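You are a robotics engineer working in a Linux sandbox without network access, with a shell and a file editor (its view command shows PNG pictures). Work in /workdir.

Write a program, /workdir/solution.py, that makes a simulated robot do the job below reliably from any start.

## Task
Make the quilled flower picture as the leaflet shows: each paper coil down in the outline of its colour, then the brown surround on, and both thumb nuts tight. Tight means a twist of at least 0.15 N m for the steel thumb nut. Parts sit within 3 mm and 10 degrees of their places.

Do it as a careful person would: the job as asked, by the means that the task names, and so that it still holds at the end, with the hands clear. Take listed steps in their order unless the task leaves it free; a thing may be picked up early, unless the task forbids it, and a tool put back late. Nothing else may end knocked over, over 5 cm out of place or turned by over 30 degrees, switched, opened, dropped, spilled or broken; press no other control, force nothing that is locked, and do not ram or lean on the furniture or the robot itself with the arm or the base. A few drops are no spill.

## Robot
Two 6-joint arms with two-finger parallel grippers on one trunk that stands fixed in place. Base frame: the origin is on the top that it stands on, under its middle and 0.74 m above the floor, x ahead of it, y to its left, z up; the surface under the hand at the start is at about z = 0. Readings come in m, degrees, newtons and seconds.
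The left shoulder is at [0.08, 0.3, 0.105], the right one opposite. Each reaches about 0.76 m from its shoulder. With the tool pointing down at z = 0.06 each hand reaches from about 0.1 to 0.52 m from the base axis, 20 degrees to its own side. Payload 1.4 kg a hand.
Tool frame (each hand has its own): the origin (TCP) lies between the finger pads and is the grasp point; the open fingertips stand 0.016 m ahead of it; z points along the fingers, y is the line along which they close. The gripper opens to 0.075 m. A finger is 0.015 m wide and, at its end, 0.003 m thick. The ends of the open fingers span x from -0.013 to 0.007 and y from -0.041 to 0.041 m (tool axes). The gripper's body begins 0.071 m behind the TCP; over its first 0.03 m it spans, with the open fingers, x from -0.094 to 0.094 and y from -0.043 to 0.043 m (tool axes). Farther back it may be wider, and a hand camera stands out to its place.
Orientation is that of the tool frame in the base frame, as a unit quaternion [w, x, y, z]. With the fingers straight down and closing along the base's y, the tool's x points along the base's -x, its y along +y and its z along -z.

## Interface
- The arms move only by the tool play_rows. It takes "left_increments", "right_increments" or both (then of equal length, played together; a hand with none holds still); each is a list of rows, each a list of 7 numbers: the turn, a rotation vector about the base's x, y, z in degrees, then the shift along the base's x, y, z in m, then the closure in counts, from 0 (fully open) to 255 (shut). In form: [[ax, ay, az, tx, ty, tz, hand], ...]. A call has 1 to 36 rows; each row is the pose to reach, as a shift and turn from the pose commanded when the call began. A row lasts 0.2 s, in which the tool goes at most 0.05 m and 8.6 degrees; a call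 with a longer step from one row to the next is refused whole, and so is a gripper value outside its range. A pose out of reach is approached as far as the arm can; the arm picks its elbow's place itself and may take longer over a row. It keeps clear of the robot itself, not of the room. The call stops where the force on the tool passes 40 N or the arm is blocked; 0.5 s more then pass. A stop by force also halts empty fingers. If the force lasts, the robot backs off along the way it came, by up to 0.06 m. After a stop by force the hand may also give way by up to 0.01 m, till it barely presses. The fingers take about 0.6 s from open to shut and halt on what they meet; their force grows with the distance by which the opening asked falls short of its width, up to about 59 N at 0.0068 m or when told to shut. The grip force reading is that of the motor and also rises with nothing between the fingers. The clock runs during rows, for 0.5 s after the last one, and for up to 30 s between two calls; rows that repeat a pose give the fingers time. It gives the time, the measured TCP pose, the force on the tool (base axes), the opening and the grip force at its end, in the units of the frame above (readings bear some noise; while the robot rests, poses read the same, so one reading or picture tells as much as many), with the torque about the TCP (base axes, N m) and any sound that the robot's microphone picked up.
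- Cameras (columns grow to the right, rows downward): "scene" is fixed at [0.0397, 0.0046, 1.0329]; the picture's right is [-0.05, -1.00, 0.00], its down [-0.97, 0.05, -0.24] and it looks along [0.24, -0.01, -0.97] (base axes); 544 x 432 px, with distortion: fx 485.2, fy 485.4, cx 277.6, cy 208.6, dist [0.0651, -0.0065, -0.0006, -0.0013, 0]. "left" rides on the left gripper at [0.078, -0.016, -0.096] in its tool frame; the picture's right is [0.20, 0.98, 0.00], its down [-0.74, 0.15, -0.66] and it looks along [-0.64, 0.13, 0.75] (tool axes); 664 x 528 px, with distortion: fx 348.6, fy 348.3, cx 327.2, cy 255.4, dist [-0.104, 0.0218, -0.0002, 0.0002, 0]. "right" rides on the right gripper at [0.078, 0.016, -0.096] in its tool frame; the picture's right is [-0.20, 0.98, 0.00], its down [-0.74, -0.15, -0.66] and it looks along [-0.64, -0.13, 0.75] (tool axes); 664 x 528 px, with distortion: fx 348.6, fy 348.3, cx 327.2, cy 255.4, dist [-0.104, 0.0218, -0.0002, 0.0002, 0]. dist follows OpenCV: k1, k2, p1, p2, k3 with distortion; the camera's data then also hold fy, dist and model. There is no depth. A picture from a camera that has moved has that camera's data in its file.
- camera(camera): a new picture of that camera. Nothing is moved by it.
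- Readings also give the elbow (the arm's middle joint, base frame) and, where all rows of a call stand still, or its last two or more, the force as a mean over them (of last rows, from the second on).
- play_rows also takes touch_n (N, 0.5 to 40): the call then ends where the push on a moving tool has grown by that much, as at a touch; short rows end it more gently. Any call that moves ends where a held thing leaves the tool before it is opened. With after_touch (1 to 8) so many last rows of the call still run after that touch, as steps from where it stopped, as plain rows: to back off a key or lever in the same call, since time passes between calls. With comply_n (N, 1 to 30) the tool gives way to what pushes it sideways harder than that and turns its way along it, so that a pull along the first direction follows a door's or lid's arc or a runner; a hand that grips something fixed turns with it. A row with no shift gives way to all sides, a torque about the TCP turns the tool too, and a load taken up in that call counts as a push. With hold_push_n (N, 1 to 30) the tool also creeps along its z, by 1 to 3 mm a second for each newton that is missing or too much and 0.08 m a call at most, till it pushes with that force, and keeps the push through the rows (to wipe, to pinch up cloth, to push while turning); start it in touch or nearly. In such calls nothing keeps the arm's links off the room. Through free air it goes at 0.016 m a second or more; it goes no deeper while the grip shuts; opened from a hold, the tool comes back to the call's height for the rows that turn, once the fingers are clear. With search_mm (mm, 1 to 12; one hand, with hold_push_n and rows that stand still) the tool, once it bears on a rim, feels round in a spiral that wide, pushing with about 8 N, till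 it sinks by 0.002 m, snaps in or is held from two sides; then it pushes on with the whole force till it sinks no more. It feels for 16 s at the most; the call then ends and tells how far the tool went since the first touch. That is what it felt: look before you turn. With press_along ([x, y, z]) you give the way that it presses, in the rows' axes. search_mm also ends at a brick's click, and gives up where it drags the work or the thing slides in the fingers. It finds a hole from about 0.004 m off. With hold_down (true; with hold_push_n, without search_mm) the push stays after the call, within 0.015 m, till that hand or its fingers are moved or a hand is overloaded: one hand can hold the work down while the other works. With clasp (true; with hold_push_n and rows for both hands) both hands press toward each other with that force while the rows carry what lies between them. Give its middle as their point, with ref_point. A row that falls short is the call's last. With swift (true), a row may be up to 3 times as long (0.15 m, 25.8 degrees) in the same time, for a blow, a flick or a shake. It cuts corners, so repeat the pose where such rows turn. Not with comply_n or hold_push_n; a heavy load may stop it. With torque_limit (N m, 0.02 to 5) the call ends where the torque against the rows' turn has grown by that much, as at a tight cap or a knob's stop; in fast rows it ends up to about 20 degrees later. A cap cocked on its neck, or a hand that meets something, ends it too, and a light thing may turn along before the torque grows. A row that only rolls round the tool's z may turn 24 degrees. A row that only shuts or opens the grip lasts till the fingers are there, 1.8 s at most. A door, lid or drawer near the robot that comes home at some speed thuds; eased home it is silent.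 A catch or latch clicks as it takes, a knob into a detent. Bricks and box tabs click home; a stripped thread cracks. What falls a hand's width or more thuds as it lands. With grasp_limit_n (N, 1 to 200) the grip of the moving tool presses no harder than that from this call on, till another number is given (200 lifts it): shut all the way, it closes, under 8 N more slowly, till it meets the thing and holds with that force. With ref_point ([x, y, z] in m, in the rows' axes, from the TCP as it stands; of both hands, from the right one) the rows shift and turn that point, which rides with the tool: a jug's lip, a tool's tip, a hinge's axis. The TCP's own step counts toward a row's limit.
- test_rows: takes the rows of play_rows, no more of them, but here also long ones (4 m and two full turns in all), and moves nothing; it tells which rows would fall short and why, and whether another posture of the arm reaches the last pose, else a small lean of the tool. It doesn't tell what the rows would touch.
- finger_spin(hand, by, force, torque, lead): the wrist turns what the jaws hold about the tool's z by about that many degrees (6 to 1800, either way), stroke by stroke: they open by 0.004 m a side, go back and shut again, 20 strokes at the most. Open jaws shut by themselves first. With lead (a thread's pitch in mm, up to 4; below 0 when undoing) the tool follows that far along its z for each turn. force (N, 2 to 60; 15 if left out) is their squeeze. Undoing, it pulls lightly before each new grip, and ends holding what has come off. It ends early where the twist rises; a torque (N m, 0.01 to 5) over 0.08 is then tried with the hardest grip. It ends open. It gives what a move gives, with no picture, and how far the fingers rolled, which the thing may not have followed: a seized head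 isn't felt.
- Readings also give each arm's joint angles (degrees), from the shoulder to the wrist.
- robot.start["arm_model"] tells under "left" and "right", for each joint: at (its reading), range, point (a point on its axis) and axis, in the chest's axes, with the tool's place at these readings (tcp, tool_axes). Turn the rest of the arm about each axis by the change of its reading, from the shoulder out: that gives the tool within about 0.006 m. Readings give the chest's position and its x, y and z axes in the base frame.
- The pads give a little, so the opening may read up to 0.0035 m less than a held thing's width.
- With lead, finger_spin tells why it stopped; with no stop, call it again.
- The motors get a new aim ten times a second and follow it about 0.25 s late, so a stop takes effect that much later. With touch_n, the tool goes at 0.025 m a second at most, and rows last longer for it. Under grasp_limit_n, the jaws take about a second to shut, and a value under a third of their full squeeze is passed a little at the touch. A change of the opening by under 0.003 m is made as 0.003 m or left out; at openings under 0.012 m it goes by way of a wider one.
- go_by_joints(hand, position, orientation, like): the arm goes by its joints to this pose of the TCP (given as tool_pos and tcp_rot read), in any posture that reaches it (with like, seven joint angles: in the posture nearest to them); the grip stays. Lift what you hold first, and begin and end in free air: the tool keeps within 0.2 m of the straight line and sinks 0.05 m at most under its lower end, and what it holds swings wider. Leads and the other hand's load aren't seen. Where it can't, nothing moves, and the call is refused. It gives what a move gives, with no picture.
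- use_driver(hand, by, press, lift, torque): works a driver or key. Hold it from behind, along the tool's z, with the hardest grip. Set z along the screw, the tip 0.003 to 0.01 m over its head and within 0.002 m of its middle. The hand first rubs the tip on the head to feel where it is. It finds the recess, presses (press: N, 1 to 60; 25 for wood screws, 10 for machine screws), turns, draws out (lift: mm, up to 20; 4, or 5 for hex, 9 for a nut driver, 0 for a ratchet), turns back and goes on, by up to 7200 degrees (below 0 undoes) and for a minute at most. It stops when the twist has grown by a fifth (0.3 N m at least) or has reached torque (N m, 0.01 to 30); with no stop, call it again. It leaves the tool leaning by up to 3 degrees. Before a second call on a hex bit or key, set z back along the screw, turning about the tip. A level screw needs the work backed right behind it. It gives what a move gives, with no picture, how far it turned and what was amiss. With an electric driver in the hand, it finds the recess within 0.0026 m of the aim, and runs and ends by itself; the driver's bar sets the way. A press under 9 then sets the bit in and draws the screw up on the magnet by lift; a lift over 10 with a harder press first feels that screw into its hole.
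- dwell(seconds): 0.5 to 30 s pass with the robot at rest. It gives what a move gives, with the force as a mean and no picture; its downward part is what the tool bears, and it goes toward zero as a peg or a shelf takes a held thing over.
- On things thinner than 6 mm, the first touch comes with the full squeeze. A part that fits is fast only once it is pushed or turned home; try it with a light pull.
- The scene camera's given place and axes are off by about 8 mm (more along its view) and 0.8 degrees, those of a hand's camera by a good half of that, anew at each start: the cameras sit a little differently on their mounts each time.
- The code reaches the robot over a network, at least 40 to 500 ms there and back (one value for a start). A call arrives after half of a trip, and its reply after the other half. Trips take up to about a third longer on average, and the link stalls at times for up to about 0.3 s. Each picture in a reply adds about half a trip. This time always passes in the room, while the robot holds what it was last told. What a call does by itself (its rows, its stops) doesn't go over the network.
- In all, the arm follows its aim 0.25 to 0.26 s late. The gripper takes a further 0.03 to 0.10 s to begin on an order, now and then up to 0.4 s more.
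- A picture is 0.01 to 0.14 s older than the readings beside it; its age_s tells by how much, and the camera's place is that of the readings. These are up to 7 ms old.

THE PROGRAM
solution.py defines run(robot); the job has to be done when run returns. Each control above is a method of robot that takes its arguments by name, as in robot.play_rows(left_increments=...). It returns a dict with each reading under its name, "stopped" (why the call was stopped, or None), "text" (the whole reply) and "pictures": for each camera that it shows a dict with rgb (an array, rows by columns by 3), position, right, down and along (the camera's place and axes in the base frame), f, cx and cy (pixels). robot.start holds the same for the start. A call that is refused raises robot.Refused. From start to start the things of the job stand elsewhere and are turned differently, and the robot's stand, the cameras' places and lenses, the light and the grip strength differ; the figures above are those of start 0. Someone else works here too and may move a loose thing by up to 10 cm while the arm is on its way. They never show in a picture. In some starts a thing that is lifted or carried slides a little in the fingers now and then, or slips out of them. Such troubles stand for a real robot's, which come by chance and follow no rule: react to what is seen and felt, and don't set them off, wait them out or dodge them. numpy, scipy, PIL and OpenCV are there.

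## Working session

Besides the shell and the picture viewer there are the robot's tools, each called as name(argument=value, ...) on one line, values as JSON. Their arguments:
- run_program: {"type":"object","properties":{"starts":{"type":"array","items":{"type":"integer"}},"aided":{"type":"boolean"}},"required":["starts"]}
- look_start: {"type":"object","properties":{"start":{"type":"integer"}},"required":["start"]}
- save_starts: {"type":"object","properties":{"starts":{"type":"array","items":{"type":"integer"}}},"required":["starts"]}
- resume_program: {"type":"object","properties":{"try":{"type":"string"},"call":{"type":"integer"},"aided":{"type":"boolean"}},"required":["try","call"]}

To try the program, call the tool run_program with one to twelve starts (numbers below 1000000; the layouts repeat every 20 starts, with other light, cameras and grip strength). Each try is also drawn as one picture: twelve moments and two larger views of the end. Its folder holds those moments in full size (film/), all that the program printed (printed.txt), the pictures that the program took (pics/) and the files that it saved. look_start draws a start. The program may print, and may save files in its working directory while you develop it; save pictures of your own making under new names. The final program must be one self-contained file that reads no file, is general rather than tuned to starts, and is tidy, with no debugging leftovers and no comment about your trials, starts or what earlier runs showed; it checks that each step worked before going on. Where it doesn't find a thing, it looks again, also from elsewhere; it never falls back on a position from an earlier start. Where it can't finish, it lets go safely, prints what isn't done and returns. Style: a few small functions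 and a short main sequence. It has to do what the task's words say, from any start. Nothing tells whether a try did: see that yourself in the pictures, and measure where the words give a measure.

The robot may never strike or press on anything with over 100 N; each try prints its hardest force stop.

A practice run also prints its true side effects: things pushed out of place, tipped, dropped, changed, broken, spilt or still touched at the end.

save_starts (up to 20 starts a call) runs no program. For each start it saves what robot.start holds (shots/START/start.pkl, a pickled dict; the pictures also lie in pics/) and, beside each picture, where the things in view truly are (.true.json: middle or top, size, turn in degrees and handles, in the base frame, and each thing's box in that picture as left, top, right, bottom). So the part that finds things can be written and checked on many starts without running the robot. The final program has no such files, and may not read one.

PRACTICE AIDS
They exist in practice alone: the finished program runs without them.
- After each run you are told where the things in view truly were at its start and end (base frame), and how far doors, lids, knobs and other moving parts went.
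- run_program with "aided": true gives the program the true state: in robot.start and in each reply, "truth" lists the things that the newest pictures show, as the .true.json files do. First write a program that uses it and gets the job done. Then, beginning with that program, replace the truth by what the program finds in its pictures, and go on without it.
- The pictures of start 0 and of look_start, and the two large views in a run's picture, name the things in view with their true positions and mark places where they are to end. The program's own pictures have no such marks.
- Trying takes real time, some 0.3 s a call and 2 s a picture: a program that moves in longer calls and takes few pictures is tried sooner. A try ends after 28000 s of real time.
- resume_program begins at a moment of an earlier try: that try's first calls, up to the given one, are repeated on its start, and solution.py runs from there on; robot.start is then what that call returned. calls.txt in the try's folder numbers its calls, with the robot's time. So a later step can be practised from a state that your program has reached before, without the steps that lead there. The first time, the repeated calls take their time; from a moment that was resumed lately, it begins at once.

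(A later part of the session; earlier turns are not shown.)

```bash
cd /workdir && cat src/c_arm.py src/d_things.py
```

```text
# ---------------------------------------------------------------- what stands in the way

class Ground:
    """A height map of the bench."""
    CELL, CORNER = 2, np.array([-600, -950])

    def __init__(self):
        self.map = np.zeros((600, 950), np.float32)

    def add(self, points, top, margin=0):
        cells = np.round((np.asarray(points)[:, :2] - self.CORNER) / self.CELL).astype(np.int32)
        hull = cv2.convexHull(np.ascontiguousarray(cells[:, ::-1]))
        mask = cv2.fillConvexPoly(np.zeros(self.map.shape, np.uint8), hull, 1)
        if margin:
            cv2.polylines(mask, [hull], True, 1, round(2 * margin / self.CELL))
        np.maximum(self.map, top, out=self.map, where=mask > 0)

    def height(self, points):
        cells = np.round((points[..., :2] - self.CORNER) / self.CELL).astype(int)
        return self.map[cells[..., 0].clip(0, self.map.shape[0] - 1), cells[..., 1].clip(0, self.map.shape[1] - 1)]

    def clearance(self, T, points):
        points = carried(T, points)
        return (points[..., 2] - self.height(points)).min(-1)

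    def hides(self, points, eye):
        rays = eye - points
        over = points + np.multiply.outer([1.5, 4, 7, 11, 16, 22, 30], rays / np.maximum(rays[:, 2:], 1))
        return (self.height(over) > over[..., 2]).any(0)

    def hit(self, view, pixel, above):
        """Where a pixel's ray first comes within a height of the ground."""
        ray = view.rays(pixel)[0]
        heights = np.arange(min(300, view.pose[2, 3] - 20), -1, -1.)
        points = view.pose[:3, 3] + np.outer((heights - view.pose[2, 3]) / min(ray[2], -.05), ray)
        return points[np.argmax(heights <= self.height(points) + above)]


def in_sight(marks, view, ground, distance):
    eye = view.pose[:3, 3]
    marks = marks[view.sees(marks[:, 0]) & (norm(marks[:, 0] - eye, axis=1) < distance)]
    return marks[~ground.hides(marks[:, 0], eye)]


# ---------------------------------------------------------------- the arms

UPPER_ARM, FOREARM, ELBOW_BEND = 264, 252.3, 13.76
CHAIN = (((0, 0, 0), 2, 0), ((20, 0, 0), 1, 0), ((0, 0, UPPER_ARM), 1, -ELBOW_BEND), ((0, 0, FOREARM), 1, ELBOW_BEND),
         ((0, 0, 73.7), 0, -90), ((0, 0, 0), 2, 0))
FLANGE = pose((44, 0, 166.7))
LOWEST, HIGHEST = np.array([(-110, -52, 25, -88, 2, -118), (110, 118, 156, 88, 178, 118)])
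DOWN = about(Y, 180)
FULL_OPENING, SHUT, CRUISE = 75, 255, 76


class Setback(Exception):
    """A step did not go as planned; the job goes on from what is seen then."""


class Lost(Exception):
    """The board is no longer where it was measured."""


def links(root, joints):
    chain = [np.broadcast_to(root, joints.shape[:-1] + (4, 4))]
    for i, (offset, axis, zero) in enumerate(CHAIN):
        chain.append(chain[-1] @ pose(offset, np.multiply.outer(joints[..., i] + zero, AXES[axis])))
    return chain + [chain[-1] @ FLANGE]


def joints_for(tool):
    """The joint angles for tool poses in the arm's own frame, and their least room to a limit."""
    wrist = tool @ inv(FLANGE)
    swing = np.arctan2(wrist[..., 1, 3], wrist[..., 0, 3])
    M = about(Z, -np.degrees(swing)) @ wrist
    pitch = np.arctan2(M[..., 0, 2], M[..., 2, 2]) % (2 * np.pi)
    out, up = M[..., 0, 3] - 20 - 73.7 * np.sin(pitch), M[..., 2, 3] - 73.7 * np.cos(pitch)
    bend = np.arccos(np.clip((out ** 2 + up ** 2 - UPPER_ARM ** 2 - FOREARM ** 2) / (2 * UPPER_ARM * FOREARM), -1, 1))
    lean = np.arctan2(out, up) - np.arctan2(FOREARM * np.sin(bend), UPPER_ARM + FOREARM * np.cos(bend))
    joints = np.degrees(np.stack([swing, lean, bend, pitch - lean - bend, np.arccos(np.clip(M[..., 1, 2], -1, 1)),
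                                  np.arctan2(M[..., 1, 0], M[..., 1, 1])], -1)) + (0, 0, ELBOW_BEND, -ELBOW_BEND, 0, 0)
    return joints, np.minimum(joints - LOWEST, HIGHEST - joints).min(-1)


class Arm:
    """An arm with its camera, and a filter for the gap between its readings and its true pose.

    The filter holds a twist of each link, each joint's sag and backlash, and a passing error of the tool."""
    LINK_DOUBT = [(20, 20, 8, .7, .7, 1.5)] + [np.r_[2, 2, 2, .3 + 2.7 * AXES[axis]] for _, axis, _ in CHAIN]
    PASSING = np.array([.6, .6, .6, .15, .15, .15])

    def __init__(self, robot, side, base):
        self.robot, self.side, self.base = robot, side, base
        self.outward = 1 if side == "left" else -1
        self.root, self.neighbour = (base @ pose((60, y * self.outward, 105)) for y in (300, -300))
        self.state = np.zeros(60)
        self.covariance = np.diag(np.r_[np.ravel(self.LINK_DOUBT), [.57] * 6, [.17] * 6, self.PASSING] ** 2)
        self.joints, self.backlash = None, np.zeros(6)
        self.closure, self.tint, self.parked, self.load = 0, np.zeros(2), False, None
        self.trim, self.dead_ends = np.zeros(6), []
        self.take_readings(robot.start)
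        self.mount = inv(self.read) @ base @ View(robot.start["pictures"][side]).pose
        self.mount_covariance = spread(4.5, .35) ** 2

    def take_readings(self, reply):
        w, x, y, z = reply[self.side + "_tcp_rot"]
        turn = Rotation.from_quat([x, y, z, w]).as_rotvec(degrees=True)
        self.aim = self.read = self.base @ pose(1000 * np.array(reply[self.side + "_tool_pos"]), turn)
        self.opening = 1000 * reply[self.side + "_grip_width"]
        joints = np.delete(reply[self.side + "_joint angles"], 2)
        if self.side == "left":
            joints = joints * (-1, 1, 1, 1, -1, -1) + (0, 0, 0, 0, 180, 0)
        if self.joints is not None:
            self.backlash = np.clip(self.backlash + (joints - self.joints) / .2, -1, 1)
            self.forget(.15 + norm(joints - self.joints) / 25)
        self.joints, self.reply = joints, reply

    def forget(self, amount):
        keep = np.r_[np.ones(54), np.full(6, np.exp(-amount))]
        self.state *= keep
        self.covariance *= np.outer(keep, keep)
        self.covariance[54:, 54:] += np.diag((1 - keep[-1] ** 2) * self.PASSING ** 2)

    def effects(self, joints):
        """How each entry of the filter's state twists the tool."""
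        *chain, tool = links(self.root, joints)
        twists = np.zeros(joints.shape[:-1] + (7, 6, 6))
        for i, link in enumerate(chain):
            twists[..., i, :3, :3] = twists[..., i, 3:, 3:] = link[..., :3, :3]
            twists[..., i, :3, 3:] = np.radians(np.cross(link[..., :3, :3], (tool - link)[..., :3, 3:], axis=-2))
        jacobian = np.stack([twists[..., i + 1, :, 3 + axis] for i, (_, axis, _) in enumerate(CHAIN)], -1)
        masses = ((1.2, (chain[2] + chain[3]) / 2, 2), (1, (chain[3] + chain[4]) / 2, 3), (.5, chain[5], 4),
                  (.9, (chain[6] + tool) / 2, 6))
        torque = np.stack([sum(-.0098 * kg * np.cross(jacobian[..., 3:, j], (middle - chain[j + 1])[..., :3, 3])[..., 2]
                               for kg, middle, link in masses if link > j) for j in range(6)], -1)
        return np.concatenate([*np.moveaxis(twists, -3, 0), jacobian * torque[..., None, :], jacobian * self.backlash,
                               np.broadcast_to(np.eye(6), jacobian.shape)], -1)

    @property
    def tool(self):
        return nudge(self.read, self.effects(self.joints) @ self.state)

    def solve(self, tool):
        """The readings and joint angles that truly give these tool poses, and the room to the limits."""
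        read = tool
        for _ in range(3):
            joints = joints_for(inv(self.root) @ read)[0]
            read = nudge(tool, -self.effects(joints) @ self.state)
        return (read,) + joints_for(inv(self.root) @ read)

    # ---- looking

    def picture(self):
        view = View(self.robot.camera(camera=self.side)["pictures"][self.side], self.tint)
        self.place_camera(view)
        return view

    def place_camera(self, view):
        view.pose, view.hidden[:] = self.mount, 0
        for points in finger(1, self.opening), finger(-1, self.opening):
            for part in points[points[:, 2] >= TIP - 30], points[points[:, 2] <= TIP - 30]:
                view.cover(view.hidden, part, 2.5)
        view.cover(view.hidden, lattice((-3, -90), (-55, 55), (-61, -95)), 2)
        view.pose = self.tool @ self.mount

    def measure_mount(self, view):
        """Finds where the camera truly sits on the hand, from the fingers' outline."""
        best = best_fit(track(view.log[..., 0], lambda T, points: view.project(points, T), finger_marks(self.opening),
                              self.mount @ pose(depth * Z), np.linalg.cholesky(self.mount_covariance), 40)
                        for depth in np.arange(-2, 3) * np.sqrt(self.mount_covariance[2, 2]))
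        if best.found.mean() < .6:
            return False
        self.mount, self.mount_covariance = best.pose, best.covariance + spread(.3, .02) ** 2
        self.place_camera(view)
        return True

    def locate_camera(self, view, landmarks, ground, start=None):
        """Matches the landmarks in a picture and teaches the filter; tells whether that worked."""
        tool, effects = self.tool, self.effects(self.joints)
        expected = effects @ self.covariance @ effects.T
        fit = Fit(tool if start is None else start, expected, np.zeros(1, bool), 0)
        for reach in np.clip(8 + 5 * np.sqrt(np.trace(expected[:3, :3])), 12, 40), 12, 12:
            view.pose = fit.pose @ self.mount
            marks = in_sight(landmarks, view, ground, 450)
            if len(marks) < 40 or fit.found.mean() > .7:
                break
            fit = track(view.log[..., 2], lambda T, points: view.project(points, T @ self.mount), marks, fit.pose,
                        np.linalg.cholesky(expected), reach, 5)
        worked = fit.found.sum() > 30 and fit.found.mean() > .45
        if worked:
            gain = self.covariance @ effects.T @ inv(expected)
            self.state += gain @ gap(tool, fit.pose)
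            self.covariance -= gain @ (expected - fit.covariance) @ gain.T
        view.pose = self.tool @ self.mount
        return worked

    # ---- moving

    def play(self, reads, **options):
        """Plays rows toward these readings; False where a torque limit ended them."""
        twists, axes = gap(self.aim, np.array(reads)), self.base[:3, :3]
        rows = np.column_stack([twists[:, 3:] @ axes, twists[:, :3] @ axes / 1000, np.full(len(reads), self.closure)])
        try:
            reply = self.robot.play_rows(**{self.side + "_increments": rows.tolist()}, **options)
        except self.robot.Refused as refusal:
            raise Setback(f"a move was refused: {refusal}") from None
        self.take_readings(reply)
        stopped = reply["stopped"] or "out of reach" * ("out of reach" in reply["text"])
        if stopped:
            self.trim = np.zeros(6)
            if "torque" in stopped:
                return False
            raise Setback(f"the {self.side} arm stopped: {stopped}")
        self.aim = reads[-1]
        return True

    def follow(self, path, pace):
        """Goes through tool poses in straight legs of at most pace mm a row; an end not reached is noted."""
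        rows, self.parked = [self.aim], False
        for read, step in zip(self.solve(np.array(path))[0], np.broadcast_to(pace, len(path))):
            twist = gap(rows[-1], read)
            count = int(max(norm(twist[:3]) / step, norm(twist[3:]) / 7.5)) + 1
            rows.extend(nudge(rows[-1], np.outer(np.arange(1, count + 1) / count, twist)))
        self.dead_ends.append(path[-1])
        for part in np.array_split(np.array(rows[1:] + rows[-1:]), (len(rows) + 22) // 23):
            self.play(part)
        self.dead_ends.pop()

    def adjust_trim(self):
        """Shifts all later commands by a part of what the free tool has stayed off the last one."""
        short = gap(self.aim, self.read)
        change = .35 * short / max(1, norm(short[:3]) / 3)
        if norm((self.trim + change)[:3]) < 5:
            self.aim, self.trim = nudge(self.aim, change), self.trim + change

    def glide(self, tool, pace=8):
        """A straight move through free air."""
        self.follow([tool], pace)
        self.adjust_trim()

    def press(self, tool):
        """A slow straight move that may end in touch."""
        self.follow([tool], 4)

    def lifted(self, tools):
        """The poses raised to cruising height, leaning outward as far as the reach demands."""
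        tools = raised(tools, np.maximum(0, CRUISE - (tools @ pose(TIP * Z))[:, 2, 3]))
        axes = unit(np.cross((tools - self.root)[:, :3, 3], Z))
        options = nudge(tools, np.multiply.outer(np.arange(0, 31, 3), np.hstack([0 * axes, axes])))
        return options[np.minimum(self.solve(options)[2], 2).argmax(0), np.arange(len(tools))]

    def rise(self):
        self.glide(self.lifted(self.tool[None])[0])

    def route(self, stations):
        """Tool poses along straight lines between joint angles."""
        joints = np.vstack([np.linspace(a, b, int(np.abs(b - a).sum() / 14) + 2)[1:]
                            for a, b in zip(stations, stations[1:])])
        return self.lifted(nudge(links(self.root, joints)[-1], self.effects(joints) @ self.state))

    def travel(self, tool, ground, opening=None):
        """Rises, crosses at cruising height, drawn in if something is in the way, and comes down."""
        if opening is not None:
            self.set_opening(opening)
        ends = self.lifted(np.array([self.tool, tool]))
        first, last = self.solve(ends)[1]
        tucked = [np.array([end[0], 0, 95, 78, 90, end[5]]) for end in (first, last)]
        routes = [self.route([first, *via, last]) for via in ([], tucked[:1], tucked[1:], tucked)]
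        points = hand(max(self.opening, opening or 0))
        route = max(routes, key=lambda tools: min(ground.clearance(tools, points).min(), 0))
        self.follow([ends[0], *route, tool], [12] + [35] * len(route) + [12])
        self.adjust_trim()

    def set_opening(self, opening):
        """Sets the opening for the next move."""
        self.closure = SHUT * (1 - min(opening / FULL_OPENING, 1))

    def open_to(self, opening):
        self.set_opening(opening)
        self.play([self.aim] * 2)

    def grip(self, force, width):
        self.closure = SHUT
        self.play([self.aim] * 3, grasp_limit_n=force)
        if not width - 7 < self.opening < width + 4:
            raise Setback("the part isn't properly between the fingers")


# ---------------------------------------------------------------- finding the parts

class Thing:
    """A part; rough until a hand has seen it close. While it is carried, held is its pose in the tool."""

    def __init__(self, colour, T, rough=True):
        self.colour, self.shape, self.pose, self.rough, self.held = colour, SHAPES[colour], T, rough, None

    @property
    def corners(self):
        return carried(self.pose, self.shape.corners)

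    @property
    def upright(self):
        return slant(self.pose) < 50


FLIP = about(X, 180)
LEANS = pose(turn=at_height(np.vstack([12 * COMPASS[::4], 25 * COMPASS[::2]]), 0))


def resting(shape, T, level):
    """The poses lowered until the shape stands on a level."""
    return raised(T, level - carried(T, shape.corners)[..., 2].min(-1))


def along_ray(T, camera, rise):
    """T moved up or down so that it stays where it is in the camera's picture."""
    ray = (camera - T)[:3, 3]
    return pose(ray * rise / ray[2]) @ T


def fit_outline(view, shape, blob, unknown, ground):
    """Distinct resting poses whose silhouettes fit a blob, each with its misfit and doubt, the best first."""
    extent = (blob @ COMPASS.T).max(0) + .3
    may_go_on = sample(cv2.dilate(unknown, disc(7)), blob[(blob @ COMPASS.T).argmax(0)]) > 0
    middle = (blob.min(0) + blob.max(0)) / 2
    spot = ground.hit(view, middle, shape.height / 2)
    noise = .4 + .25 * view.scale(spot)

    def misses(T):
        over = (view.project(carried(T, shape.corners)) @ COMPASS.T).max(-2) - extent
        return over * np.where(over > 0, np.where(may_go_on, .15, .6), 1) / noise

    yaws = about(Z, np.arange(0, 360, 30))
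    turns = np.vstack([yaws[:1 if shape.round else 12], yaws @ about(X, 90) @ about(Z, 2 * shape.belly)])
    levels = np.unique(ground.height(spot + at_height(lattice((-14, 0, 14), (-14, 0, 14)), 0)))
    starts = np.vstack([resting(shape, pose(view.on_level(middle, level + 10)[0]) @ turns, level) for level in levels])
    options = []
    for penalty, sink, lean in ((0, .3, .7), (30, 4, 20))[:len(levels)]:
        poses, _, _, costs = settle(misses, starts, spread((8, 8, sink), (lean, lean, 20)), rounds=7, soft=3)
        sunk = ground.clearance(poses, .6 * shape.corners) - .2 * shape.height
        costs += penalty + np.minimum((sunk / (2 + sink)) ** 2, 30)
        for _ in range(3):
            best = poses[costs.argmin()]
            options.append((costs.min(), best, spread((1, 1, sink), (lean / 2, lean / 2, 3))))
            costs[norm(carried(poses, shape.corners)[:, :, None] - carried(best, shape.corners), axis=3)
                  .min(2).max(1) < 2.5] = np.inf
    return sorted((option for option in options if option[0] < np.inf), key=lambda option: option[0])


def fit_spiral(view, shape, T, doubt, reach):
    """Fits a coil's face both ways up, as given and flipped; the way its spiral runs tells which is right."""
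    starts = T @ about(Z, shape.twists[::2 if shape.round else 1])
    return [best_fit(track_face(view, shape, start, doubt, reach) for start in way) for way in (starts, starts @ FLIP)]


def fit_coil(view, shape, blob, unknown, ground, top=Z):
    """A blob's best pose and its misfit; where the spiral doesn't tell, the upper face is the one nearer to top."""
    options, judged = fit_outline(view, shape, blob, unknown, ground), []
    for cost, T, doubt in options:
        T = T if T[:3, 2] @ top > 0 else T @ FLIP
        if view.scale(T[:3, 3]) > 1 and cost < options[0][0] + 100:
            facing = np.clip((abs(T[:3, 2] @ unit(view.pose[:3, 3] - T[:3, 3])) - .2) / .3, 0, 1)
            given, flipped = fit_spiral(view, shape, T, doubt, 2.5)
            fit = flipped if flipped.score > max(.15 + .85 * given.score, .3) else given
            cost -= 250 * facing * (fit.score - .3)
            T = fit.pose if fit.score > .3 else T
        judged.append((cost, T))
    return min(judged, key=lambda option: option[0])


def nut_faces(view, ground, centre, radius):
    """Places near a centre where a grey disc with a black hole lies, the clearest first."""
    xs, ys = (np.arange(-r - 12, r + 12, 1.5) + c for c, r in zip(centre[:2], np.broadcast_to(radius, 2)))
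    points = at_height(lattice(xs, ys), centre[2]).reshape(len(xs), len(ys), 3)
    pixels = view.project(points)
    grey, tinge = sample(view.grey, pixels), norm(sample(view.chroma, pixels), axis=-1)
    ring = np.round(5.2 * COMPASS[::2]).astype(int)
    greys, tinges = (np.array([np.roll(image, step, (0, 1)) for step in ring]) for image in (grey, tinge))
    score = (np.minimum(np.sort(greys, 0)[1] - cv2.blur(grey, (2, 2)), .7) - 2 * greys.std(0)
             - 2 * np.maximum(tinges.mean(0) - .15, 0) - 2 * np.maximum(np.median(grey) - .35 - greys.mean(0), 0))
    score = cv2.GaussianBlur(score, (0, 0), .6) - .02 * grey + .1
    peaks = (score == cv2.dilate(score, disc(15))) & (score > .25) & view.sees(points)
    return [ground.hit(view, pixels[i, j], NUT.height) - NUT.height / 2 * Z
            for i, j in sorted(np.argwhere(peaks), key=lambda peak: -score[tuple(peak)])]


def fit_nut(view, ground, was):
    """The pose of a nut that lies flat or leans about where it was, or None."""
    spots = sorted(nut_faces(view, ground, was[:3, 3] + 7 * Z, 25), key=lambda spot: norm(spot - was[:3, 3]))
    for start in pose(spots + [was[:3, 3]]):
        fit = track_face(view, NUT, start, spread((3, 3, 0), 0), 8)
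        if fit.score < .8:
            leaning = best_fit(track_face(view, NUT, start @ lean, spread(3, (10, 10, 0)), 8) for lean in LEANS)
            fit = best_fit([fit, leaning]) if slant(leaning.pose) > 8 else fit
        if fit.score > NUT.clear and ground.clearance(fit.pose, .5 * NUT.corners) > -3:
            return fit.pose
    return None


def fit_again(view, shape, T, ground):
    """Refits a face near a pose; what lies about flat on the ground is taken to lie just so."""
    flat = pose(T[:3, 3], yaw_of(T) * Z)
    height = ground.clearance(flat, .7 * shape.corners) - .15 * shape.height
    if slant(T) < 7 and abs(height) < 3.5:
        return track_face(view, shape, raised(flat, -height), spread((2, 2, 0), (0, 0, 4)), 5)
    return track_face(view, shape, T, spread((2, 2, .7), (1, 1, 4)), 5)


def fit_place(view, shape, home):
    """The pose of a nut on its stud or a coil in its outline, or None; and whether it sits as it should."""
    if shape is NUT:
        fit = best_fit(track_face(view, NUT, raised(home, -sunk), spread((.3, .3, 2), 0), 2) for sunk in (0, 3, 6))
        return (fit.pose, True) if fit.score > NUT.clear else (None, False)
    askew = np.vstack([resting(shape, home @ LEANS, PANEL_TOP), raised(home, [shape.depth])])
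    for starts in home[None], askew, home[None] @ FLIP:
        starts = (starts[:, None] @ about(Z, shape.twists[::2 if shape.round else 1])).reshape(-1, 4, 4)
        fit = best_fit(track_face(view, shape, start, spread(3, (6, 6, 15)), 5) for start in starts)
        if fit.score > shape.clear:
            face = carried(fit.pose, np.sign(fit.pose[2, 2]) * shape.height / 2 * Z[None])
            aside = apart(pose(view.on_level(view.project(face), home[2, 3] + shape.height / 2)[0]), home)
            down = aside < 2.2 and fit.pose[2, 3] < home[2, 3] + 4.5
            rest = resting(shape, fit.pose, RIM_TOP if off_level(fit.pose) < 6.5 and not down else PANEL_TOP)
            return along_ray(fit.pose, view.pose, (rest - fit.pose)[2, 3]), down and slant(fit.pose) < 6.5
    return None, False


def track_surround(view, start, doubt, reach, from_y=-np.inf):
    """Fits the surround's silhouette, which is redder than all that lies round it."""
    eye, marks = (inv(start) @ view.pose)[:2, 3], []
    for polygon in PANEL, WINDOW[::-1]:
        for a, b in zip(polygon, np.roll(polygon, -1, 0)):
            if min(a[1], b[1]) > from_y:
                wall_shows = np.linalg.det([b - a, eye - a]) < 0
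                marks.append(edge(at_height([a, b], -6 if wall_shows else 6), STEP, 3, flank=.5))
    return track_thing(view, np.vstack(marks), start, doubt, reach, view.redness, 3)


def fit_surround(view, ground, was):
    """The surround's pose, or None; where it lies about flat on what is under it, it is taken to lie just so."""
    doubt, shifts = spread(4, 1.5), pose(lattice((-7, 0, 7), (-7, 0, 7), [0]))
    fit = best_fit(track_surround(view, start, doubt, 5) for start in shifts @ was)
    turns = pose(turn=lattice(*[np.arange(-7.5, 8, 2.5)] * 2, [0])) @ about(Z, yaw_of(was))
    starts = (pose(lattice(was[0, 3:], was[1, 3:], np.arange(22, 60, 6)))[:, None] @ turns).reshape(-1, 4, 4)
    starts = starts[np.abs(ground.clearance(starts, SURROUND.corners) - 10) < 15]
    fit = best_fit([fit] + [track_surround(view, start, doubt, 12) for start in starts])
    fit = track_surround(view, fit.pose, doubt, 2)
    flat = pose(fit.pose[:3, 3], yaw_of(fit.pose) * Z)
    height = ground.clearance(flat, SURROUND.corners)
    if abs(height) < 3.5 and slant(fit.pose) < 2.5:
        fit = track_surround(view, raised(flat, -height), spread((1, 1, 0), (0, 0, .5)), 2)
    note("surround", fit.found.mean(), fit.score, gap(np.eye(4), fit.pose))
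    return fit.pose if fit.found.mean() > .4 else None


def fit_bar(view, was):
    """Fits the surround from close by: its place by the first hole, its turn about that hole by its silhouette.

    Only a clear tilt counts."""
    hole = track_thing(view, dark_disc(STUDS[0], 3.8, 6), was, spread((1.5, .7, 0), 0), 12)
    start, pivot = hole.pose if hole.score > .7 else was, pose(SURROUND.handle + 6 * Z)
    turns = start[:3, :3]
    swivel = np.pad(np.vstack([np.radians(np.cross(turns @ pivot[:3, 3], turns, axis=0)), turns]), ((0, 0), (3, 0)))
    tilts = start @ pivot @ pose(turn=lattice(*[np.arange(-12, 13, 3)] * 2, [0])) @ inv(pivot)
    tilted = max((track_surround(view, T, 2 * swivel, 2) for T in tilts),
                 key=lambda fit: fit.score - .05 * (slant(inv(start) @ fit.pose) > 2.5))
    tilted = track_surround(view, tilted.pose, 2 * swivel, 1)
    if tilted.score > .45 and slant(inv(start) @ tilted.pose) > 1.8:
        start = tilted.pose
    fit = track_surround(view, start, swivel * (np.arange(6) == 5) / 2, 3, from_y=0)
    note("  bar", hole.score, fit.found.mean(), tilted.score, gap(was @ pivot, fit.pose @ pivot)[:2], gap(was, fit.pose)[3:].round(2).tolist())
    return fit._replace(score=max(hole.score, tilted.score))


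def find_surround(view):
    """The surround's pose from a picture of the whole bench, or None."""
    cells = at_height(lattice(np.arange(-320, 320, 4), np.arange(-560, 560, 4)), 30).reshape(160, -1, 3)
    redness = sample(view.chroma, view.project(cells))[..., 0] - SURROUND_REDNESS
    redness = (np.where(redness < .25, redness.clip(-.06, .06), -.06) * view.sees(cells)).astype(np.float32)
    yaws, matches = np.arange(-90, 90, 3), []
    for turn in about(Z, yaws):
        local = np.abs(at_height(lattice(*[np.arange(-172, 173, 4)] * 2), 0) @ turn[:3, :2]).reshape(87, 87, 2)
        wood, band = ((local < PANEL[2] + wide).all(2) & (local > WINDOW[2] - wide).any(2) for wide in (0, 12))
        matches.append(cv2.filter2D(redness, -1, wood / wood.sum() - (band & ~wood) / (band & ~wood).sum()))
    k, i, j = np.unravel_index(np.argmax(matches), np.shape(matches))
    fit = track_surround(view, pose(cells[i, j], yaws[k] * Z), spread((4, 4, 1), (.3, .3, 2)), 5)
    return fit.pose if matches[k][i, j] > .03 and fit.found.mean() > .3 else None
```

```bash
cd /workdir && cat src/f_plan.py src/g_acts.py
```

```text
# ---------------------------------------------------------------- planning grasps

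PLAY, HOVER, RUN_UP, ROLL, AWKWARD = 12, 13, 22, (40, -32), 60
Grasps = namedtuple("Grasps", "tools width costs rolls")
Move = namedtuple("Move", "cost arm tool width release final")


def effort(arm, tools, ground, opening):
    """How awkward tool poses are for an arm; infinite where it can't reach or the hand would hit something."""
    costs = np.full(tools.shape[:-2], np.inf)
    likely = joints_for(inv(arm.root) @ tools)[1] > -12
    likely[likely] = ground.clearance(tools[likely], hand(opening)) > .5
    if likely.any():
        room = arm.solve(tools[likely])[2]
        costs[likely] = np.where(room > 2.5, np.maximum(0, 12 - room), np.inf)
    for end in arm.dead_ends:
        costs += 100 * near(tools, end, 35, 25)
    return costs + np.maximum(0, 250 - norm((tools - arm.neighbour)[..., :2, 3], axis=-1))


def picking_effort(arm, tools, ground, width):
    """The effort of grasps together with the way to them; the jaws must find nothing else in their way."""
    jaws = np.vstack([finger(side, width) for side in (1, -1)])
    costs = effort(arm, np.array([tools, tools @ pose(-RUN_UP * Z)]), ground, width + PLAY).max(0)
    return np.where(ground.clearance(tools, jaws) > .5, costs, np.inf)


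def grasps(thing, turn, tilts, floor):
    """Tool poses, in the thing's frame, that pinch it with level jaws, floor mm above its lowest point.

    At turn 0 the jaws close across a flat thing, or on the faces of one that lies on its side or is round and
    leans. A positive tilt lowers the camera."""
    across = thing.pose[:3, 2 if off_level(thing.pose) >= 50 or thing.shape.round else 1]
    headings = np.degrees(np.arctan2(across[1], across[0])) + turn + np.array([-90, 90])
    if thing.shape.round and off_level(thing.pose) < 15:
        headings = np.arange(0, 360, 20)
    choices = lattice(headings, tilts)
    tools = about(Z, choices[:, 0]) @ DOWN @ about(Y, -choices[:, 1]) @ pose((1, 0, 5 - TIP))
    spans = tools[:, :3, 1] @ (thing.corners - thing.pose[:3, 3]).T
    touching = [np.exp(side - side.max(1, keepdims=True)) for side in (spans, -spans)]
    places = sum(weights @ thing.corners / weights.sum(1, keepdims=True) for weights in touching) / 2
    places[:, 2] = thing.corners[:, 2].min() + floor - carried(tools, finger(1, 0))[..., 2].min(1)
    return Grasps(inv(thing.pose) @ pose(places) @ tools, np.ptp(spans, axis=1).max(), .2 * np.abs(choices[:, 1]),
                  np.zeros(len(tools)))


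def carrying_grasps(thing):
    """All grasps that will do to move a thing somewhere else."""
    turns = {0: 0, 90: 8, 14: 12, -14: 12, 78: 14, 102: 14, 66: 20, 114: 20}
    if thing.shape.round and off_level(thing.pose) < 75:
        turns = {90: 0} if off_level(thing.pose) < 15 else {90: 0, 78: 8, 102: 8, 60: 20, 120: 20, 30: 50, 150: 50}
    sets = [(grasps(thing, turn, range(-30, 41, 10), floor), cost + floor)
            for turn, cost in turns.items() for floor in (3, 7, 10.5, 13)]
    return [found._replace(costs=found.costs + cost) for found, cost in sets]


def useful_grasps(thing):
    """The grasps that bring a thing on: into its place if it is upright, else a quarter roll toward that."""
    if thing.upright:
        found = grasps(thing, 0, thing.shape.tilts, thing.shape.floor)
        return found._replace(costs=3 * found.costs)
    found = grasps(thing, 90, ROLL, 3)
    rolls = np.resize([ROLL[0] - ROLL[1], ROLL[1] - ROLL[0]], len(found.tools))
    after = slant(thing.pose @ found.tools @ about(Y, rolls) @ inv(found.tools))
    return found._replace(costs=np.where(after < slant(thing.pose) - 40, 8 * (rolls < 0), np.inf), rolls=rolls)


def ending_efforts(bench, arm, thing, found, goals):
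    """For each grasp and goal, the effort of letting the thing go there."""
    if not thing.upright:
        return np.zeros((len(found.tools), 1))
    tools = goals @ found.tools[:, None]
    costs = effort(arm, raised(tools, np.reshape((0, thing.shape.depth + HOVER), (2, 1, 1))), bench.ground(thing),
                   found.width + 7)
    return costs.max(0) + .03 * np.abs(arm.solve(tools)[1][..., 5])


def easiest(bench, arm, goal):
    """The goal, turned a little if the load is round and the arm then gets there more easily."""
    thing = arm.load
    turns = thing.shape.round * np.arange(-24, 25, 4)
    goals, found = goal @ about(Z, turns), Grasps(inv(thing.held)[None], thing.shape.width, 0, 0)
    return goals[(np.minimum(ending_efforts(bench, arm, thing, found, goals), AWKWARD) + .1 * np.abs(turns)).argmin()]


def free_spots(bench, ground):
    """Level places with room round them, those near both arms first."""
    spots = at_height(lattice(np.arange(-230, 190, 15), np.arange(-330, 200, 15)), 0)
    spots[:, 2] = ground.height(spots)
    inner, outer = (ground.height(spots[:, None] + at_height(np.vstack([r * COMPASS for r in radii]), 0)) - spots[:, 2:]
                    for radii in ((8, 16, 24), (32, 42)))
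    spots = spots[(np.abs(inner).max(1) == 0) & (outer.max(1) <= 12) & (spots[:, 2] <= PANEL_TOP)]
    spots = spots[np.argsort(norm(spots - carried(bench.base, np.array([(260, 0, 0)])), axis=1))]
    chosen = []
    for spot in spots:
        if len(chosen) < 30 and all(norm(spot - other) > 35 for other in chosen):
            chosen.append(spot)
    return np.array(chosen)


def best_set_down(bench, arm, thing, grasp, width, roll, goals):
    """Where and how to put a thing down, rolled in the hand, so that the step after is easy: cost and pose."""
    ground = bench.ground(thing, 2)
    spots, yaws = free_spots(bench, ground), about(Z, np.arange(0, 360, 30))

    def laid(angle):
        T = thing.pose @ grasp @ about(Y, angle) @ inv(grasp)
        T[:3, 3] = 0
        return (pose(spots)[:, None] @ yaws @ resting(thing.shape, T, .5)).reshape(-1, 4, 4)

    releases, rests = laid(roll), laid(90 * np.sign(roll))
    costs = effort(arm, releases @ grasp, ground, width + PLAY)
    costs += np.repeat(.15 * np.arange(len(spots)) + 4 * (spots[:, 2] == 0), len(yaws))
    usable = np.argsort(costs)[:min(200, np.isfinite(costs).sum())]
    if not len(usable):
        return np.inf, None
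    then = Thing(thing.colour, rests[usable[0]])
    found, outlook = useful_grasps(then), np.full(len(usable), 60.)
    for other in bench.arms:
        ends = found.costs + ending_efforts(bench, other, then, found, goals).min(1)
        best = np.argsort(ends, kind="stable")[:6]
        starts = picking_effort(other, rests[usable, None] @ found.tools[best], ground, found.width + 4)
        outlook = np.minimum(outlook, (1.5 * starts + ends[best]).min(1) + 2 * (other is not arm))
    costs = costs[usable] + outlook
    return costs.min(), releases[usable[costs.argmin()]]


def ranked_picks(bench, thing, sets):
    """The grasps that some arm can take, the easiest first."""
    ground, picks = bench.ground(thing, 2), []
    for arm in bench.arms:
        for found in sets:
            tools = thing.pose @ found.tools
            way = np.minimum(.1 * np.abs(gap(arm.tool, tools)).sum(1), 8) + 3 * arm.parked
            costs = found.costs + way + picking_effort(arm, tools, ground, found.width)
            picks += [(costs[i], arm, found, i) for i in np.flatnonzero(costs < np.inf)]
    return sorted(picks, key=lambda pick: pick[0])


def plan(bench, thing, goal):
    """The best next move: straight to a goal if possible, else a roll, else a carry to a better spot."""
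    goals = goal @ about(Z, thing.shape.twists)
    useful, moves = useful_grasps(thing), []
    level = not 8 < off_level(thing.pose) < 82
    picks = [pick for pick in ranked_picks(bench, thing, [useful]) if level and pick[0] < AWKWARD]
    if thing.upright:
        ends = {arm: ending_efforts(bench, arm, thing, useful, goals) for arm in bench.arms}
        moves = [Move(cost + ends[arm][i].min(), arm, thing.pose @ useful.tools[i], useful.width,
                      goals[ends[arm][i].argmin()], True) for cost, arm, _, i in picks]
        picks = []
    for _ in range(2):
        for cost, arm, found, i in picks[:4]:
            more, release = best_set_down(bench, arm, thing, found.tools[i], found.width, found.rolls[i], goals)
            moves.append(Move(cost + more + 40, arm, thing.pose @ found.tools[i], found.width, release, False))
        best = min(moves, key=lambda move: move.cost, default=None)
        if best and best.cost < np.inf:
            return best
        picks = ranked_picks(bench, thing, carrying_grasps(thing))
    raise Setback(f"the {thing.colour} part can't be grasped")


# ---------------------------------------------------------------- carrying parts

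def attempt(step, *arguments):
    """What a step gives, or False after a setback or a fit that has no solution."""
    try:
        return step(*arguments)
    except (Setback, ValueError) as setback:
        print("Setback:", setback)
        return False


def approach(bench, thing, goal):
    """Looks at a thing from above, plans the next move, and checks from just over the thing where it lies."""
    for _ in range(2):
        bench.observe(bench.go_see(thing.pose[:3, 3], 60), thing)
        move = plan(bench, thing, goal)
        arm, opening = bench.take(move.arm), move.width + PLAY
        depth = thing.corners[:, 2].max() + 4 - carried(move.tool, finger(1, opening))[:, 2].min()
        arm.travel(move.tool @ pose(depth / move.tool[2, 2] * Z), bench.ground(), opening)
        fit = fit_again(bench.look(arm), thing.shape, thing.pose, bench.ground(thing))
        note("  close", fit.score, gap(thing.pose, fit.pose))
        if fit.score > .8 * thing.shape.clear:
            shift, thing.pose = pose((fit.pose - thing.pose)[:3, 3]), fit.pose
            return move._replace(tool=shift @ move.tool)
    return move


def pick(bench, arm, thing, tool, width):
    """Grips a thing, and looks while it is held down, as its height is known then."""
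    arm.glide(tool, 6)
    if not near(arm.tool, tool, 1, 1):
        arm.glide(tool)
    thing.rough = True
    touch = raised(arm.tool, -2)
    arm.grip(thing.shape.force, width)
    arm.press(touch)
    before = arm.tool  # dev
    bench.look(arm)
    note("  gripped", gap(tool, arm.tool)[:3], gap(before, arm.tool)[:3])
    arm.load, thing.held = thing, inv(arm.tool) @ thing.pose


def square(thing):
    """Allows for the jaws, which centre an upright thing and set it square to them."""
    handle = thing.held @ pose(thing.shape.handle)
    roll = np.degrees(np.arctan(handle[1, 2] / handle[2, 2]))
    thing.held = nudge(handle, (0, -handle[1, 3], 0, roll, 0, 0)) @ pose(-thing.shape.handle)


def release(arm, play):
    """Opens the hand by a little and rises."""
    arm.load = None
    arm.open_to(arm.opening + play if arm.opening > 5 else FULL_OPENING / 2)
    arm.rise()


def lay_down(bench, thing, T):
    """Notes that a thing was let go at a pose and has tipped onto its nearest side."""
    fall = unit(np.cross(Z, T[:3, 2])) * (90 * round(slant(T) / 90) - slant(T))
    T = nudge(T, np.r_[0, 0, 0, fall])
    thing.pose, thing.rough = raised(T, -bench.ground(thing).clearance(T, thing.shape.corners)), True


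def let_go(bench):
    """After a setback: lowers what a hand still holds onto what lies under it, and opens the hand."""
    for arm in bench.arms:
        thing, arm.load = arm.load, None
        if thing is not None:
            points = np.vstack([carried(thing.held, thing.shape.corners), hand(arm.opening + 8)])
            drop = max(bench.ground(thing).clearance(arm.tool, points), 0)
            lay_down(bench, thing, arm.tool @ thing.held)
            if arm.opening > 5:
                arm.press(raised(arm.tool, -drop))
        if arm.closure == SHUT:
            release(arm, 8)
    return True


def set_down(bench, arm, goal):
    if goal is None:
        raise Setback("there is no room to put a part down")
    thing = arm.load
    tool = goal @ inv(thing.held)
    arm.travel(raised(tool, 10), bench.ground(thing))
    thing.pose = arm.tool @ thing.held
    bench.look(arm)
    arm.press(tool)
    lay_down(bench, thing, arm.tool @ thing.held)
    release(arm, PLAY + 1)


def fit_held(view, arm, shape, starts, shift, pitch=0):
    """Fits a gripped face; its shift is in doubt along the hand's heading, across that, and in height."""
    axes = np.kron(np.eye(2), about(Z, yaw_of(arm.tool))[:3, :3])
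    doubt = axes @ spread(shift, (pitch / 10, pitch, 20 if shape.round else 4))
    return best_fit(track_face(view, shape, start, doubt, 5) for start in starts)


def fit_carried(view, arm, shape, was):
    """Fits a part that may have slid down in the fingers or pitched between them."""
    slid = fit_held(view, arm, shape, [was], (0, .7, 2))
    if slid.score < .75:
        further = fit_held(view, arm, shape, raised(was, [-5, -10]), (0, .7, 2))
        slid = further if further.score > slid.score + .1 else slid
    pitches = np.outer([0] if slid.score > .75 else [0, 14, -14, 28, -28], np.r_[0, 0, 0, arm.tool[:3, 1]])
    pitched = fit_held(view, arm, shape, nudge(was, pitches), (3, 1, 0), 10)
    note("  in hand", slid.score, gap(was, slid.pose)[[2, 5]], "pitched", pitched.score, gap(was, pitched.pose)[:2], slant(inv(was) @ pitched.pose), arm.opening)
    return pitched if pitched.score > slid.score + .04 and slant(inv(was) @ pitched.pose) > 3.5 else slid


def in_hand(bench, arm, pinned=False):
    """Looks how the load lies between the fingers and tells whether that is as before.

    A picture can't tell its height, which is known only while it is pinned to the ground."""
    thing, was, handle = arm.load, arm.load.held, pose(arm.load.shape.handle)
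    thing.pose = arm.tool @ was
    view = bench.look(arm)
    if thing.shape is SURROUND:
        view.pose = arm.mount
        fit = fit_bar(view, was)
    else:
        view.hidden[:] = 0
        fit = (fit_held(view, arm, thing.shape, [arm.tool @ was], (1.5, .7, 0)) if pinned else
               fit_carried(view, arm, thing.shape, arm.tool @ was))
        pinned and note("  pinned", fit.score, gap(arm.tool @ was, fit.pose)[[0, 1, 5]])
        fit = fit._replace(pose=inv(arm.tool) @ fit.pose)
    if fit.score > .7 * thing.shape.clear:
        thing.held = fit.pose
    thing.pose = arm.tool @ thing.held
    return fit.score > .6 and near(thing.held @ handle, was @ handle, 2.5, 8)


def carry_to(bench, arm, path, feet):
    """Moves the load through poses on the panel, looks, and gives how far these of its points end off."""
    thing = arm.load

    def due():
        poses = bench.panel @ np.array(path)
        return poses @ about(Z, thing.shape.round * (yaw_of(thing.pose) - yaw_of(poses[-1])))

    arm.follow(due() @ inv(thing.held), 4)
    in_hand(bench, arm)
    off = carried(thing.pose, feet) - carried(due()[-1], feet)
    note("   off", path[-1][2, 3], off[0], off[len(off) // 2], arm.reply[arm.side + "_ft_force"])
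    return off


def lower_into(bench, arm, path, feet):
    """Lines the load up at the start of a path and lowers it along that; tells whether it went in.

    Each approach has a run-up, so that the joints' friction acts as it will on the way down."""
    run_up = nudge(path[0], gap(path[-1], path[0]) / 2)
    for tolerance in .6, .8, 1, np.inf:
        off = carry_to(bench, arm, [run_up, path[0]], feet)
        arm.adjust_trim()
        if norm(off[:, :2], axis=1).max() < tolerance:
            break
    off = carry_to(bench, arm, path[1:], feet)
    return max(*off[:, 2], *norm(off[:, :2], axis=1)) < arm.load.shape.slack


def seat(bench, arm, goal):
    """Lowers the load into its place and tells whether it went in; where it catches, the touch tells its height."""
    thing = arm.load
    feet, mouth = thing.shape.feet, goal[2, 3] - thing.shape.height / 2 + thing.shape.depth
    square(thing)
    in_hand(bench, arm, pinned=True)
    gripped, goal = thing.held, easiest(bench, arm, goal)
    arm.travel(raised(goal, thing.shape.depth + HOVER) @ inv(thing.held), bench.ground(thing))
    in_hand(bench, arm)
    for _ in range(3):
        if slant(inv(gripped) @ thing.held) > 10:
            break
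        if lower_into(bench, arm, raised(goal, [thing.shape.depth + 2.5, 0]), feet):
            return True
        error = mouth - .4 - carried(thing.pose, feet)[:, 2].max()
        note("  caught", error)
        thing.held = inv(arm.tool) @ along_ray(thing.pose, arm.tool @ arm.mount, np.clip(error, -4, 4))
    return False


def bring(bench, place):
    """Gets a loose coil or nut into its place, over as many moves as that takes; if it catches, grasps it anew."""
    thing = bench.find(place.colour, place.pose)
    for _ in range(6):
        _, arm, tool, width, goal, final = approach(bench, thing, place.pose)
        note(thing.colour, arm.side, "final" if final else "relay", thing.pose[:3, 3], round(slant(thing.pose)), "tilt", round(180 - slant(tool)))
        pick(bench, arm, thing, tool, width)
        if final:
            bench.tried.add(place)
            if attempt(seat, bench, arm, goal):
                return release(arm, 8)
            note("Setback: grasping anew")
            arm.grip(thing.shape.force, width)
            goal = best_set_down(bench, arm, thing, inv(thing.held), width, 0, goal[None])[1]
        set_down(bench, arm, goal)


def fill(bench, place):
    """Sees to it that a part sits in its place; tells whether one does."""
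    if place in bench.tried and bench.inspect(place):
        return True
    bring(bench, place)
    return bench.inspect(place)


# ---------------------------------------------------------------- the surround

FLIGHT = 40, 62


def surround_grasp(bench, surround):
    """The easiest grasp across a hole: the arm, the surround turned so that it is the first hole, grasp and home."""
    ground, options = bench.ground(surround), []
    for turn, heading, tilt, end in lattice((0, 180), (0, 180), (-10, 0, 10, 20), (0, 180)):
        start, home = surround.pose @ about(Z, turn), HOME @ about(Z, end)
        grasp = (pose(SURROUND.handle + (abs(tilt) / 10 - 3) * Z, heading * Z) @ DOWN @ about(Y, -tilt)
                 @ pose(-TIP * Z))
        tools = np.array([T @ lift @ grasp for T in (start, home) for lift in (np.eye(4), hung(*FLIGHT))])
        cost = .3 * abs(tilt) + norm(gap(start, home)[3:])
        options += [(cost + effort(arm, tools, ground, SURROUND.width + 8).sum(), arm, start, grasp, home)
                    for arm in bench.arms]
    cost, *best = min(options, key=lambda option: option[0])
    if cost == np.inf:
        raise Setback("the surround can't be grasped")
    return best


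def take_surround(bench, surround):
    """Grips the surround; gives the arm and the pose where it belongs."""
    arm, surround.pose, grasp, home = surround_grasp(bench, surround)
    note(arm.side, gap(DOWN, grasp))
    bench.take(arm).travel(raised(surround.pose, 20) @ grasp, bench.ground(), SURROUND.width + 14)
    if fit_bar(bench.look(arm), surround.pose).score < .45:
        bench.things.remove(surround)
        raise Setback("the surround is not where it was")
    pick(bench, arm, surround, surround.pose @ grasp, SURROUND.width)
    square(surround)
    return arm, home


def hung(first, second):
    """The shift and tilt that lift the surround's two holes by these heights."""
    tilt = np.degrees((first - second) / np.ptp(STUDS[:, 1]))
    return pose(((first + second) / 2 - 6) * Z, tilt * X) @ pose(6 * Z)


def fly(arm, *stations):
    """Carries the surround over these poses, so high that it clears the studs even if it sags."""
    tools = [pose((*T[:2, 3], HOME[2, 3]), yaw_of(T) * Z) @ hung(*FLIGHT) @ inv(arm.load.held) for T in stations]
    arm.follow([raised(arm.tool, (tools[0] - arm.tool)[2, 3]), *tools], 12)


def wiggled(above, below, shift, turn):
    """A path of the surround between two poses that sways to all sides and about its first hole."""
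    t, hole = np.linspace(0, 1, 36), pose(SURROUND.handle)
    sway = np.column_stack([shift * np.sin(4 * t), shift * np.cos(4 * t), 0 * t, 0 * t, 0 * t, turn + 0 * t])
    straight = nudge(above, np.outer(t, gap(above, below)))
    return nudge(straight @ hole, np.sin(10 * np.pi * t)[:, None] * sway) @ inv(hole)


def thread_surround(bench, arm, home):
    """Lowers the hole in the hand over its stud, then the other hole, then both over the studs' shoulders."""
    for station in arm.load.pose, home:
        fly(arm, station)
        if not in_hand(bench, arm):
            raise Setback("the surround has slid in the fingers")
    arm.glide(home @ hung(31, 38) @ inv(arm.load.held))
    shifts = pose(at_height([(0, 0), (0, 0), (1.2, 0), (-1.2, 0), (0, 1), (0, -1)], 0))
    stages = ((shifts @ home)[:, None] @ np.array([hung(27, 34), hung(17, 28)]),
              [wiggled(home @ hung(17, 27.5), home @ hung(15, 15), 1, turn) for turn in (1.2, 1.2, 1.8, 1.8)],
              [wiggled(home @ hung(14.5, 14.5), home @ hung(3, 3), shift, 1.2) for shift in (2, 2, 3, 3)])
    for paths, feet in zip(stages, (SURROUND.feet[:1], SURROUND.feet[1:], SURROUND.feet)):
        if not any(lower_into(bench, arm, path, feet) for path in paths):
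            raise Setback("the surround keeps catching")
    arm.press(bench.panel @ home @ hung(-1, -1) @ inv(arm.load.held))
    arm.load.pose = bench.panel @ home
    release(arm, 9)


def put_back(arm, home):
    """Lays the surround on its rack, to be grasped anew."""
    rack = RACK @ about(Z, yaw_of(home))
    fly(arm, arm.tool @ arm.load.held, rack)
    arm.follow([rack @ hung(*heights) @ inv(arm.load.held) for heights in ((18, 24), (3, 3))], (12, 4))
    arm.load.pose = rack
    release(arm, 9)


def surround_sits(bench, surround):
    bench.observe(bench.go_see(surround.pose[:3, 3], 150), surround)
    return any(near(surround.pose, bench.panel @ HOME @ about(Z, end), 2.5, 1.5) for end in (0, 180))


def lay_surround(bench):
    surround = bench.find("brown", HOME)
    if surround_sits(bench, surround):
        return True
    arm, home = take_surround(bench, surround)
    try:
        thread_surround(bench, arm, home)
    except Setback:
        arm.grip(SURROUND.force, SURROUND.width)
        put_back(arm, home)
        raise
    return surround_sits(bench, surround)


# ---------------------------------------------------------------- the nuts

TWIST, STROKES = .25, 24


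def stroke(arm, nut):
    """Upright tool poses that turn a nut clockwise over the wrist's range and lean on it a little."""
    out = nut[:3, 3] - arm.root[:3, 3]
    yaws = np.degrees(np.arctan2(out[1], out[0])) + np.linspace(80, -80, 23)
    return pose(nut[:3, 3] - 4 * Z, np.outer(yaws, Z)) @ DOWN @ pose((1, 0, -TIP))


def tighten(bench, place):
    """Turns a nut in strokes until it is down on the surround and has twice held against the twist."""
    ground, opening, stops = bench.ground(bench.placed[place]), NUT.width + 8, 0
    arm = bench.take(min(bench.arms, key=lambda arm: effort(arm, stroke(arm, place.pose), ground, opening).max()))
    arm.travel(raised(stroke(arm, place.pose)[0], 15), ground, opening)
    nut = place.pose
    for _ in range(STROKES):
        seen = fit_place(bench.look(arm), NUT, bench.panel @ place.pose)[0]
        nut = nut if seen is None else seen
        tools = stroke(arm, nut)
        if not near(arm.tool, tools[0], 1.5, 5):
            arm.glide(tools[0], 5)
        arm.grip(NUT.force, NUT.width)
        stops = 0 if arm.play(arm.solve(tools[1:])[0], torque_limit=TWIST) else stops + 1
        note("  turned", nut[2, 3], stops, gap(tools[-1], arm.tool)[[0, 1, 2, 5]], arm.reply[arm.side + "_ft_force"], arm.reply[arm.side + "_ft_torque"][2])
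        if stops >= 2 and nut[2, 3] < SURROUND_TOP + NUT.height / 2 + 2.5:
            release(arm, 9)
            return True
        arm.open_to(opening)
        arm.follow(tools[np.abs(gap(tools, arm.tool)[:, 5]).argmin()::-1], 8)
        arm.adjust_trim()
    arm.rise()
    return False


def fasten(bench, place):
    return fill(bench, place) and tighten(bench, place)


# ---------------------------------------------------------------- the job

def persist(bench, step, *arguments, tries=6):
    """Repeats a step until it tells that it has worked."""
    return any(attempt(let_go, bench) and attempt(step, bench, *arguments) for _ in range(tries))


def get_ready(bench):
    bench.measure_room()
    return all(bench.calibrate(arm) for arm in bench.arms)


def withdraw(bench):
    bench.take()
    return True


def missing_coils(bench):
    """Checks each coil, puts it right if need be, and names those that are not in place."""
    return [f"a {place.colour} coil" for place in FLOWER if not persist(bench, fill, place, tries=3)]


def make_picture(bench):
    """Does the steps in the leaflet's order and gives what is left undone."""
    if not persist(bench, get_ready, tries=3):
        return ["everything, as the hands can't find their bearings"]
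    for place in FLOWER:
        persist(bench, fill, place)
    missing = missing_coils(bench)
    if missing:
        return missing + ["the surround", "the nuts"]
    if not persist(bench, lay_surround):
        return ["the surround", "the nuts"]
    loose = ["a nut" for place in NUTS if not persist(bench, fasten, place)]
    return missing_coils(bench) + loose


def run(robot):
    undone, tried = ["everything"], set()
    for _ in range(3):
        try:
            bench = Bench(robot, tried)
            undone = make_picture(bench)
            persist(bench, withdraw)
        except (Setback, Lost, ValueError) as trouble:
            print("Setback:", trouble)
        if not undone:
            break
    print(f"Not done: {', '.join(undone)}." if undone else "The picture is finished.")
```

save_starts(starts=[1000,1001,1002,1003,1004,1005,1006,1007,1008,1009,1010,1011,1012,1013,1014,1015,1016,1017,1018,307])

```text
shots/1000: start.pkl, pics/000_scene.true.json, pics/000_right.true.json, pics/000_left.true.json
shots/1001: start.pkl, pics/000_scene.true.json, pics/000_right.true.json, pics/000_left.true.json
shots/1002: start.pkl, pics/000_scene.true.json, pics/000_right.true.json, pics/000_left.true.json
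shots/1003: start.pkl, pics/000_scene.true.json, pics/000_right.true.json, pics/000_left.true.json
shots/1004: start.pkl, pics/000_scene.true.json, pics/000_right.true.json, pics/000_left.true.json
shots/1005: start.pkl, pics/000_scene.true.json, pics/000_right.true.json, pics/000_left.true.json
shots/1006: start.pkl, pics/000_scene.true.json, pics/000_right.true.json, pics/000_left.true.json
shots/1007: start.pkl, pics/000_scene.true.json, pics/000_right.true.json, pics/000_left.true.json
shots/1008: start.pkl, pics/000_scene.true.json, pics/000_right.true.json, pics/000_left.true.json
shots/1009: start.pkl, pics/000_scene.true.json, pics/000_right.true.json, pics/000_left.true.json
shots/1010: start.pkl, pics/000_scene.true.json, pics/000_right.true.json, pics/000_left.true.json
shots/1011: start.pkl, pics/000_scene.true.json, pics/000_right.true.json, pics/000_left.true.json
shots/1012: start.pkl, pics/000_scene.true.json, pics/000_right.true.json, pics/000_left.true.json
shots/1013: start.pkl, pics/000_scene.true.json, pics/000_right.true.json, pics/000_left.true.json
shots/1014: start.pkl, pics/000_scene.true.json, pics/000_right.true.json, pics/000_left.true.json
shots/1015: start.pkl, pics/000_scene.true.json, pics/000_right.true.json, pics/000_left.true.json
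shots/1016: start.pkl, pics/000_scene.true.json, pics/000_right.true.json, pics/000_left.true.json
shots/1017: start.pkl, pics/000_scene.true.json, pics/000_right.true.json, pics/000_left.true.json
shots/1018: start.pkl, pics/000_scene.true.json, pics/000_right.true.json, pics/000_left.true.json
shots/307: start.pkl, pics/000_scene.true.json, pics/000_right.true.json, pics/000_left.true.json
```

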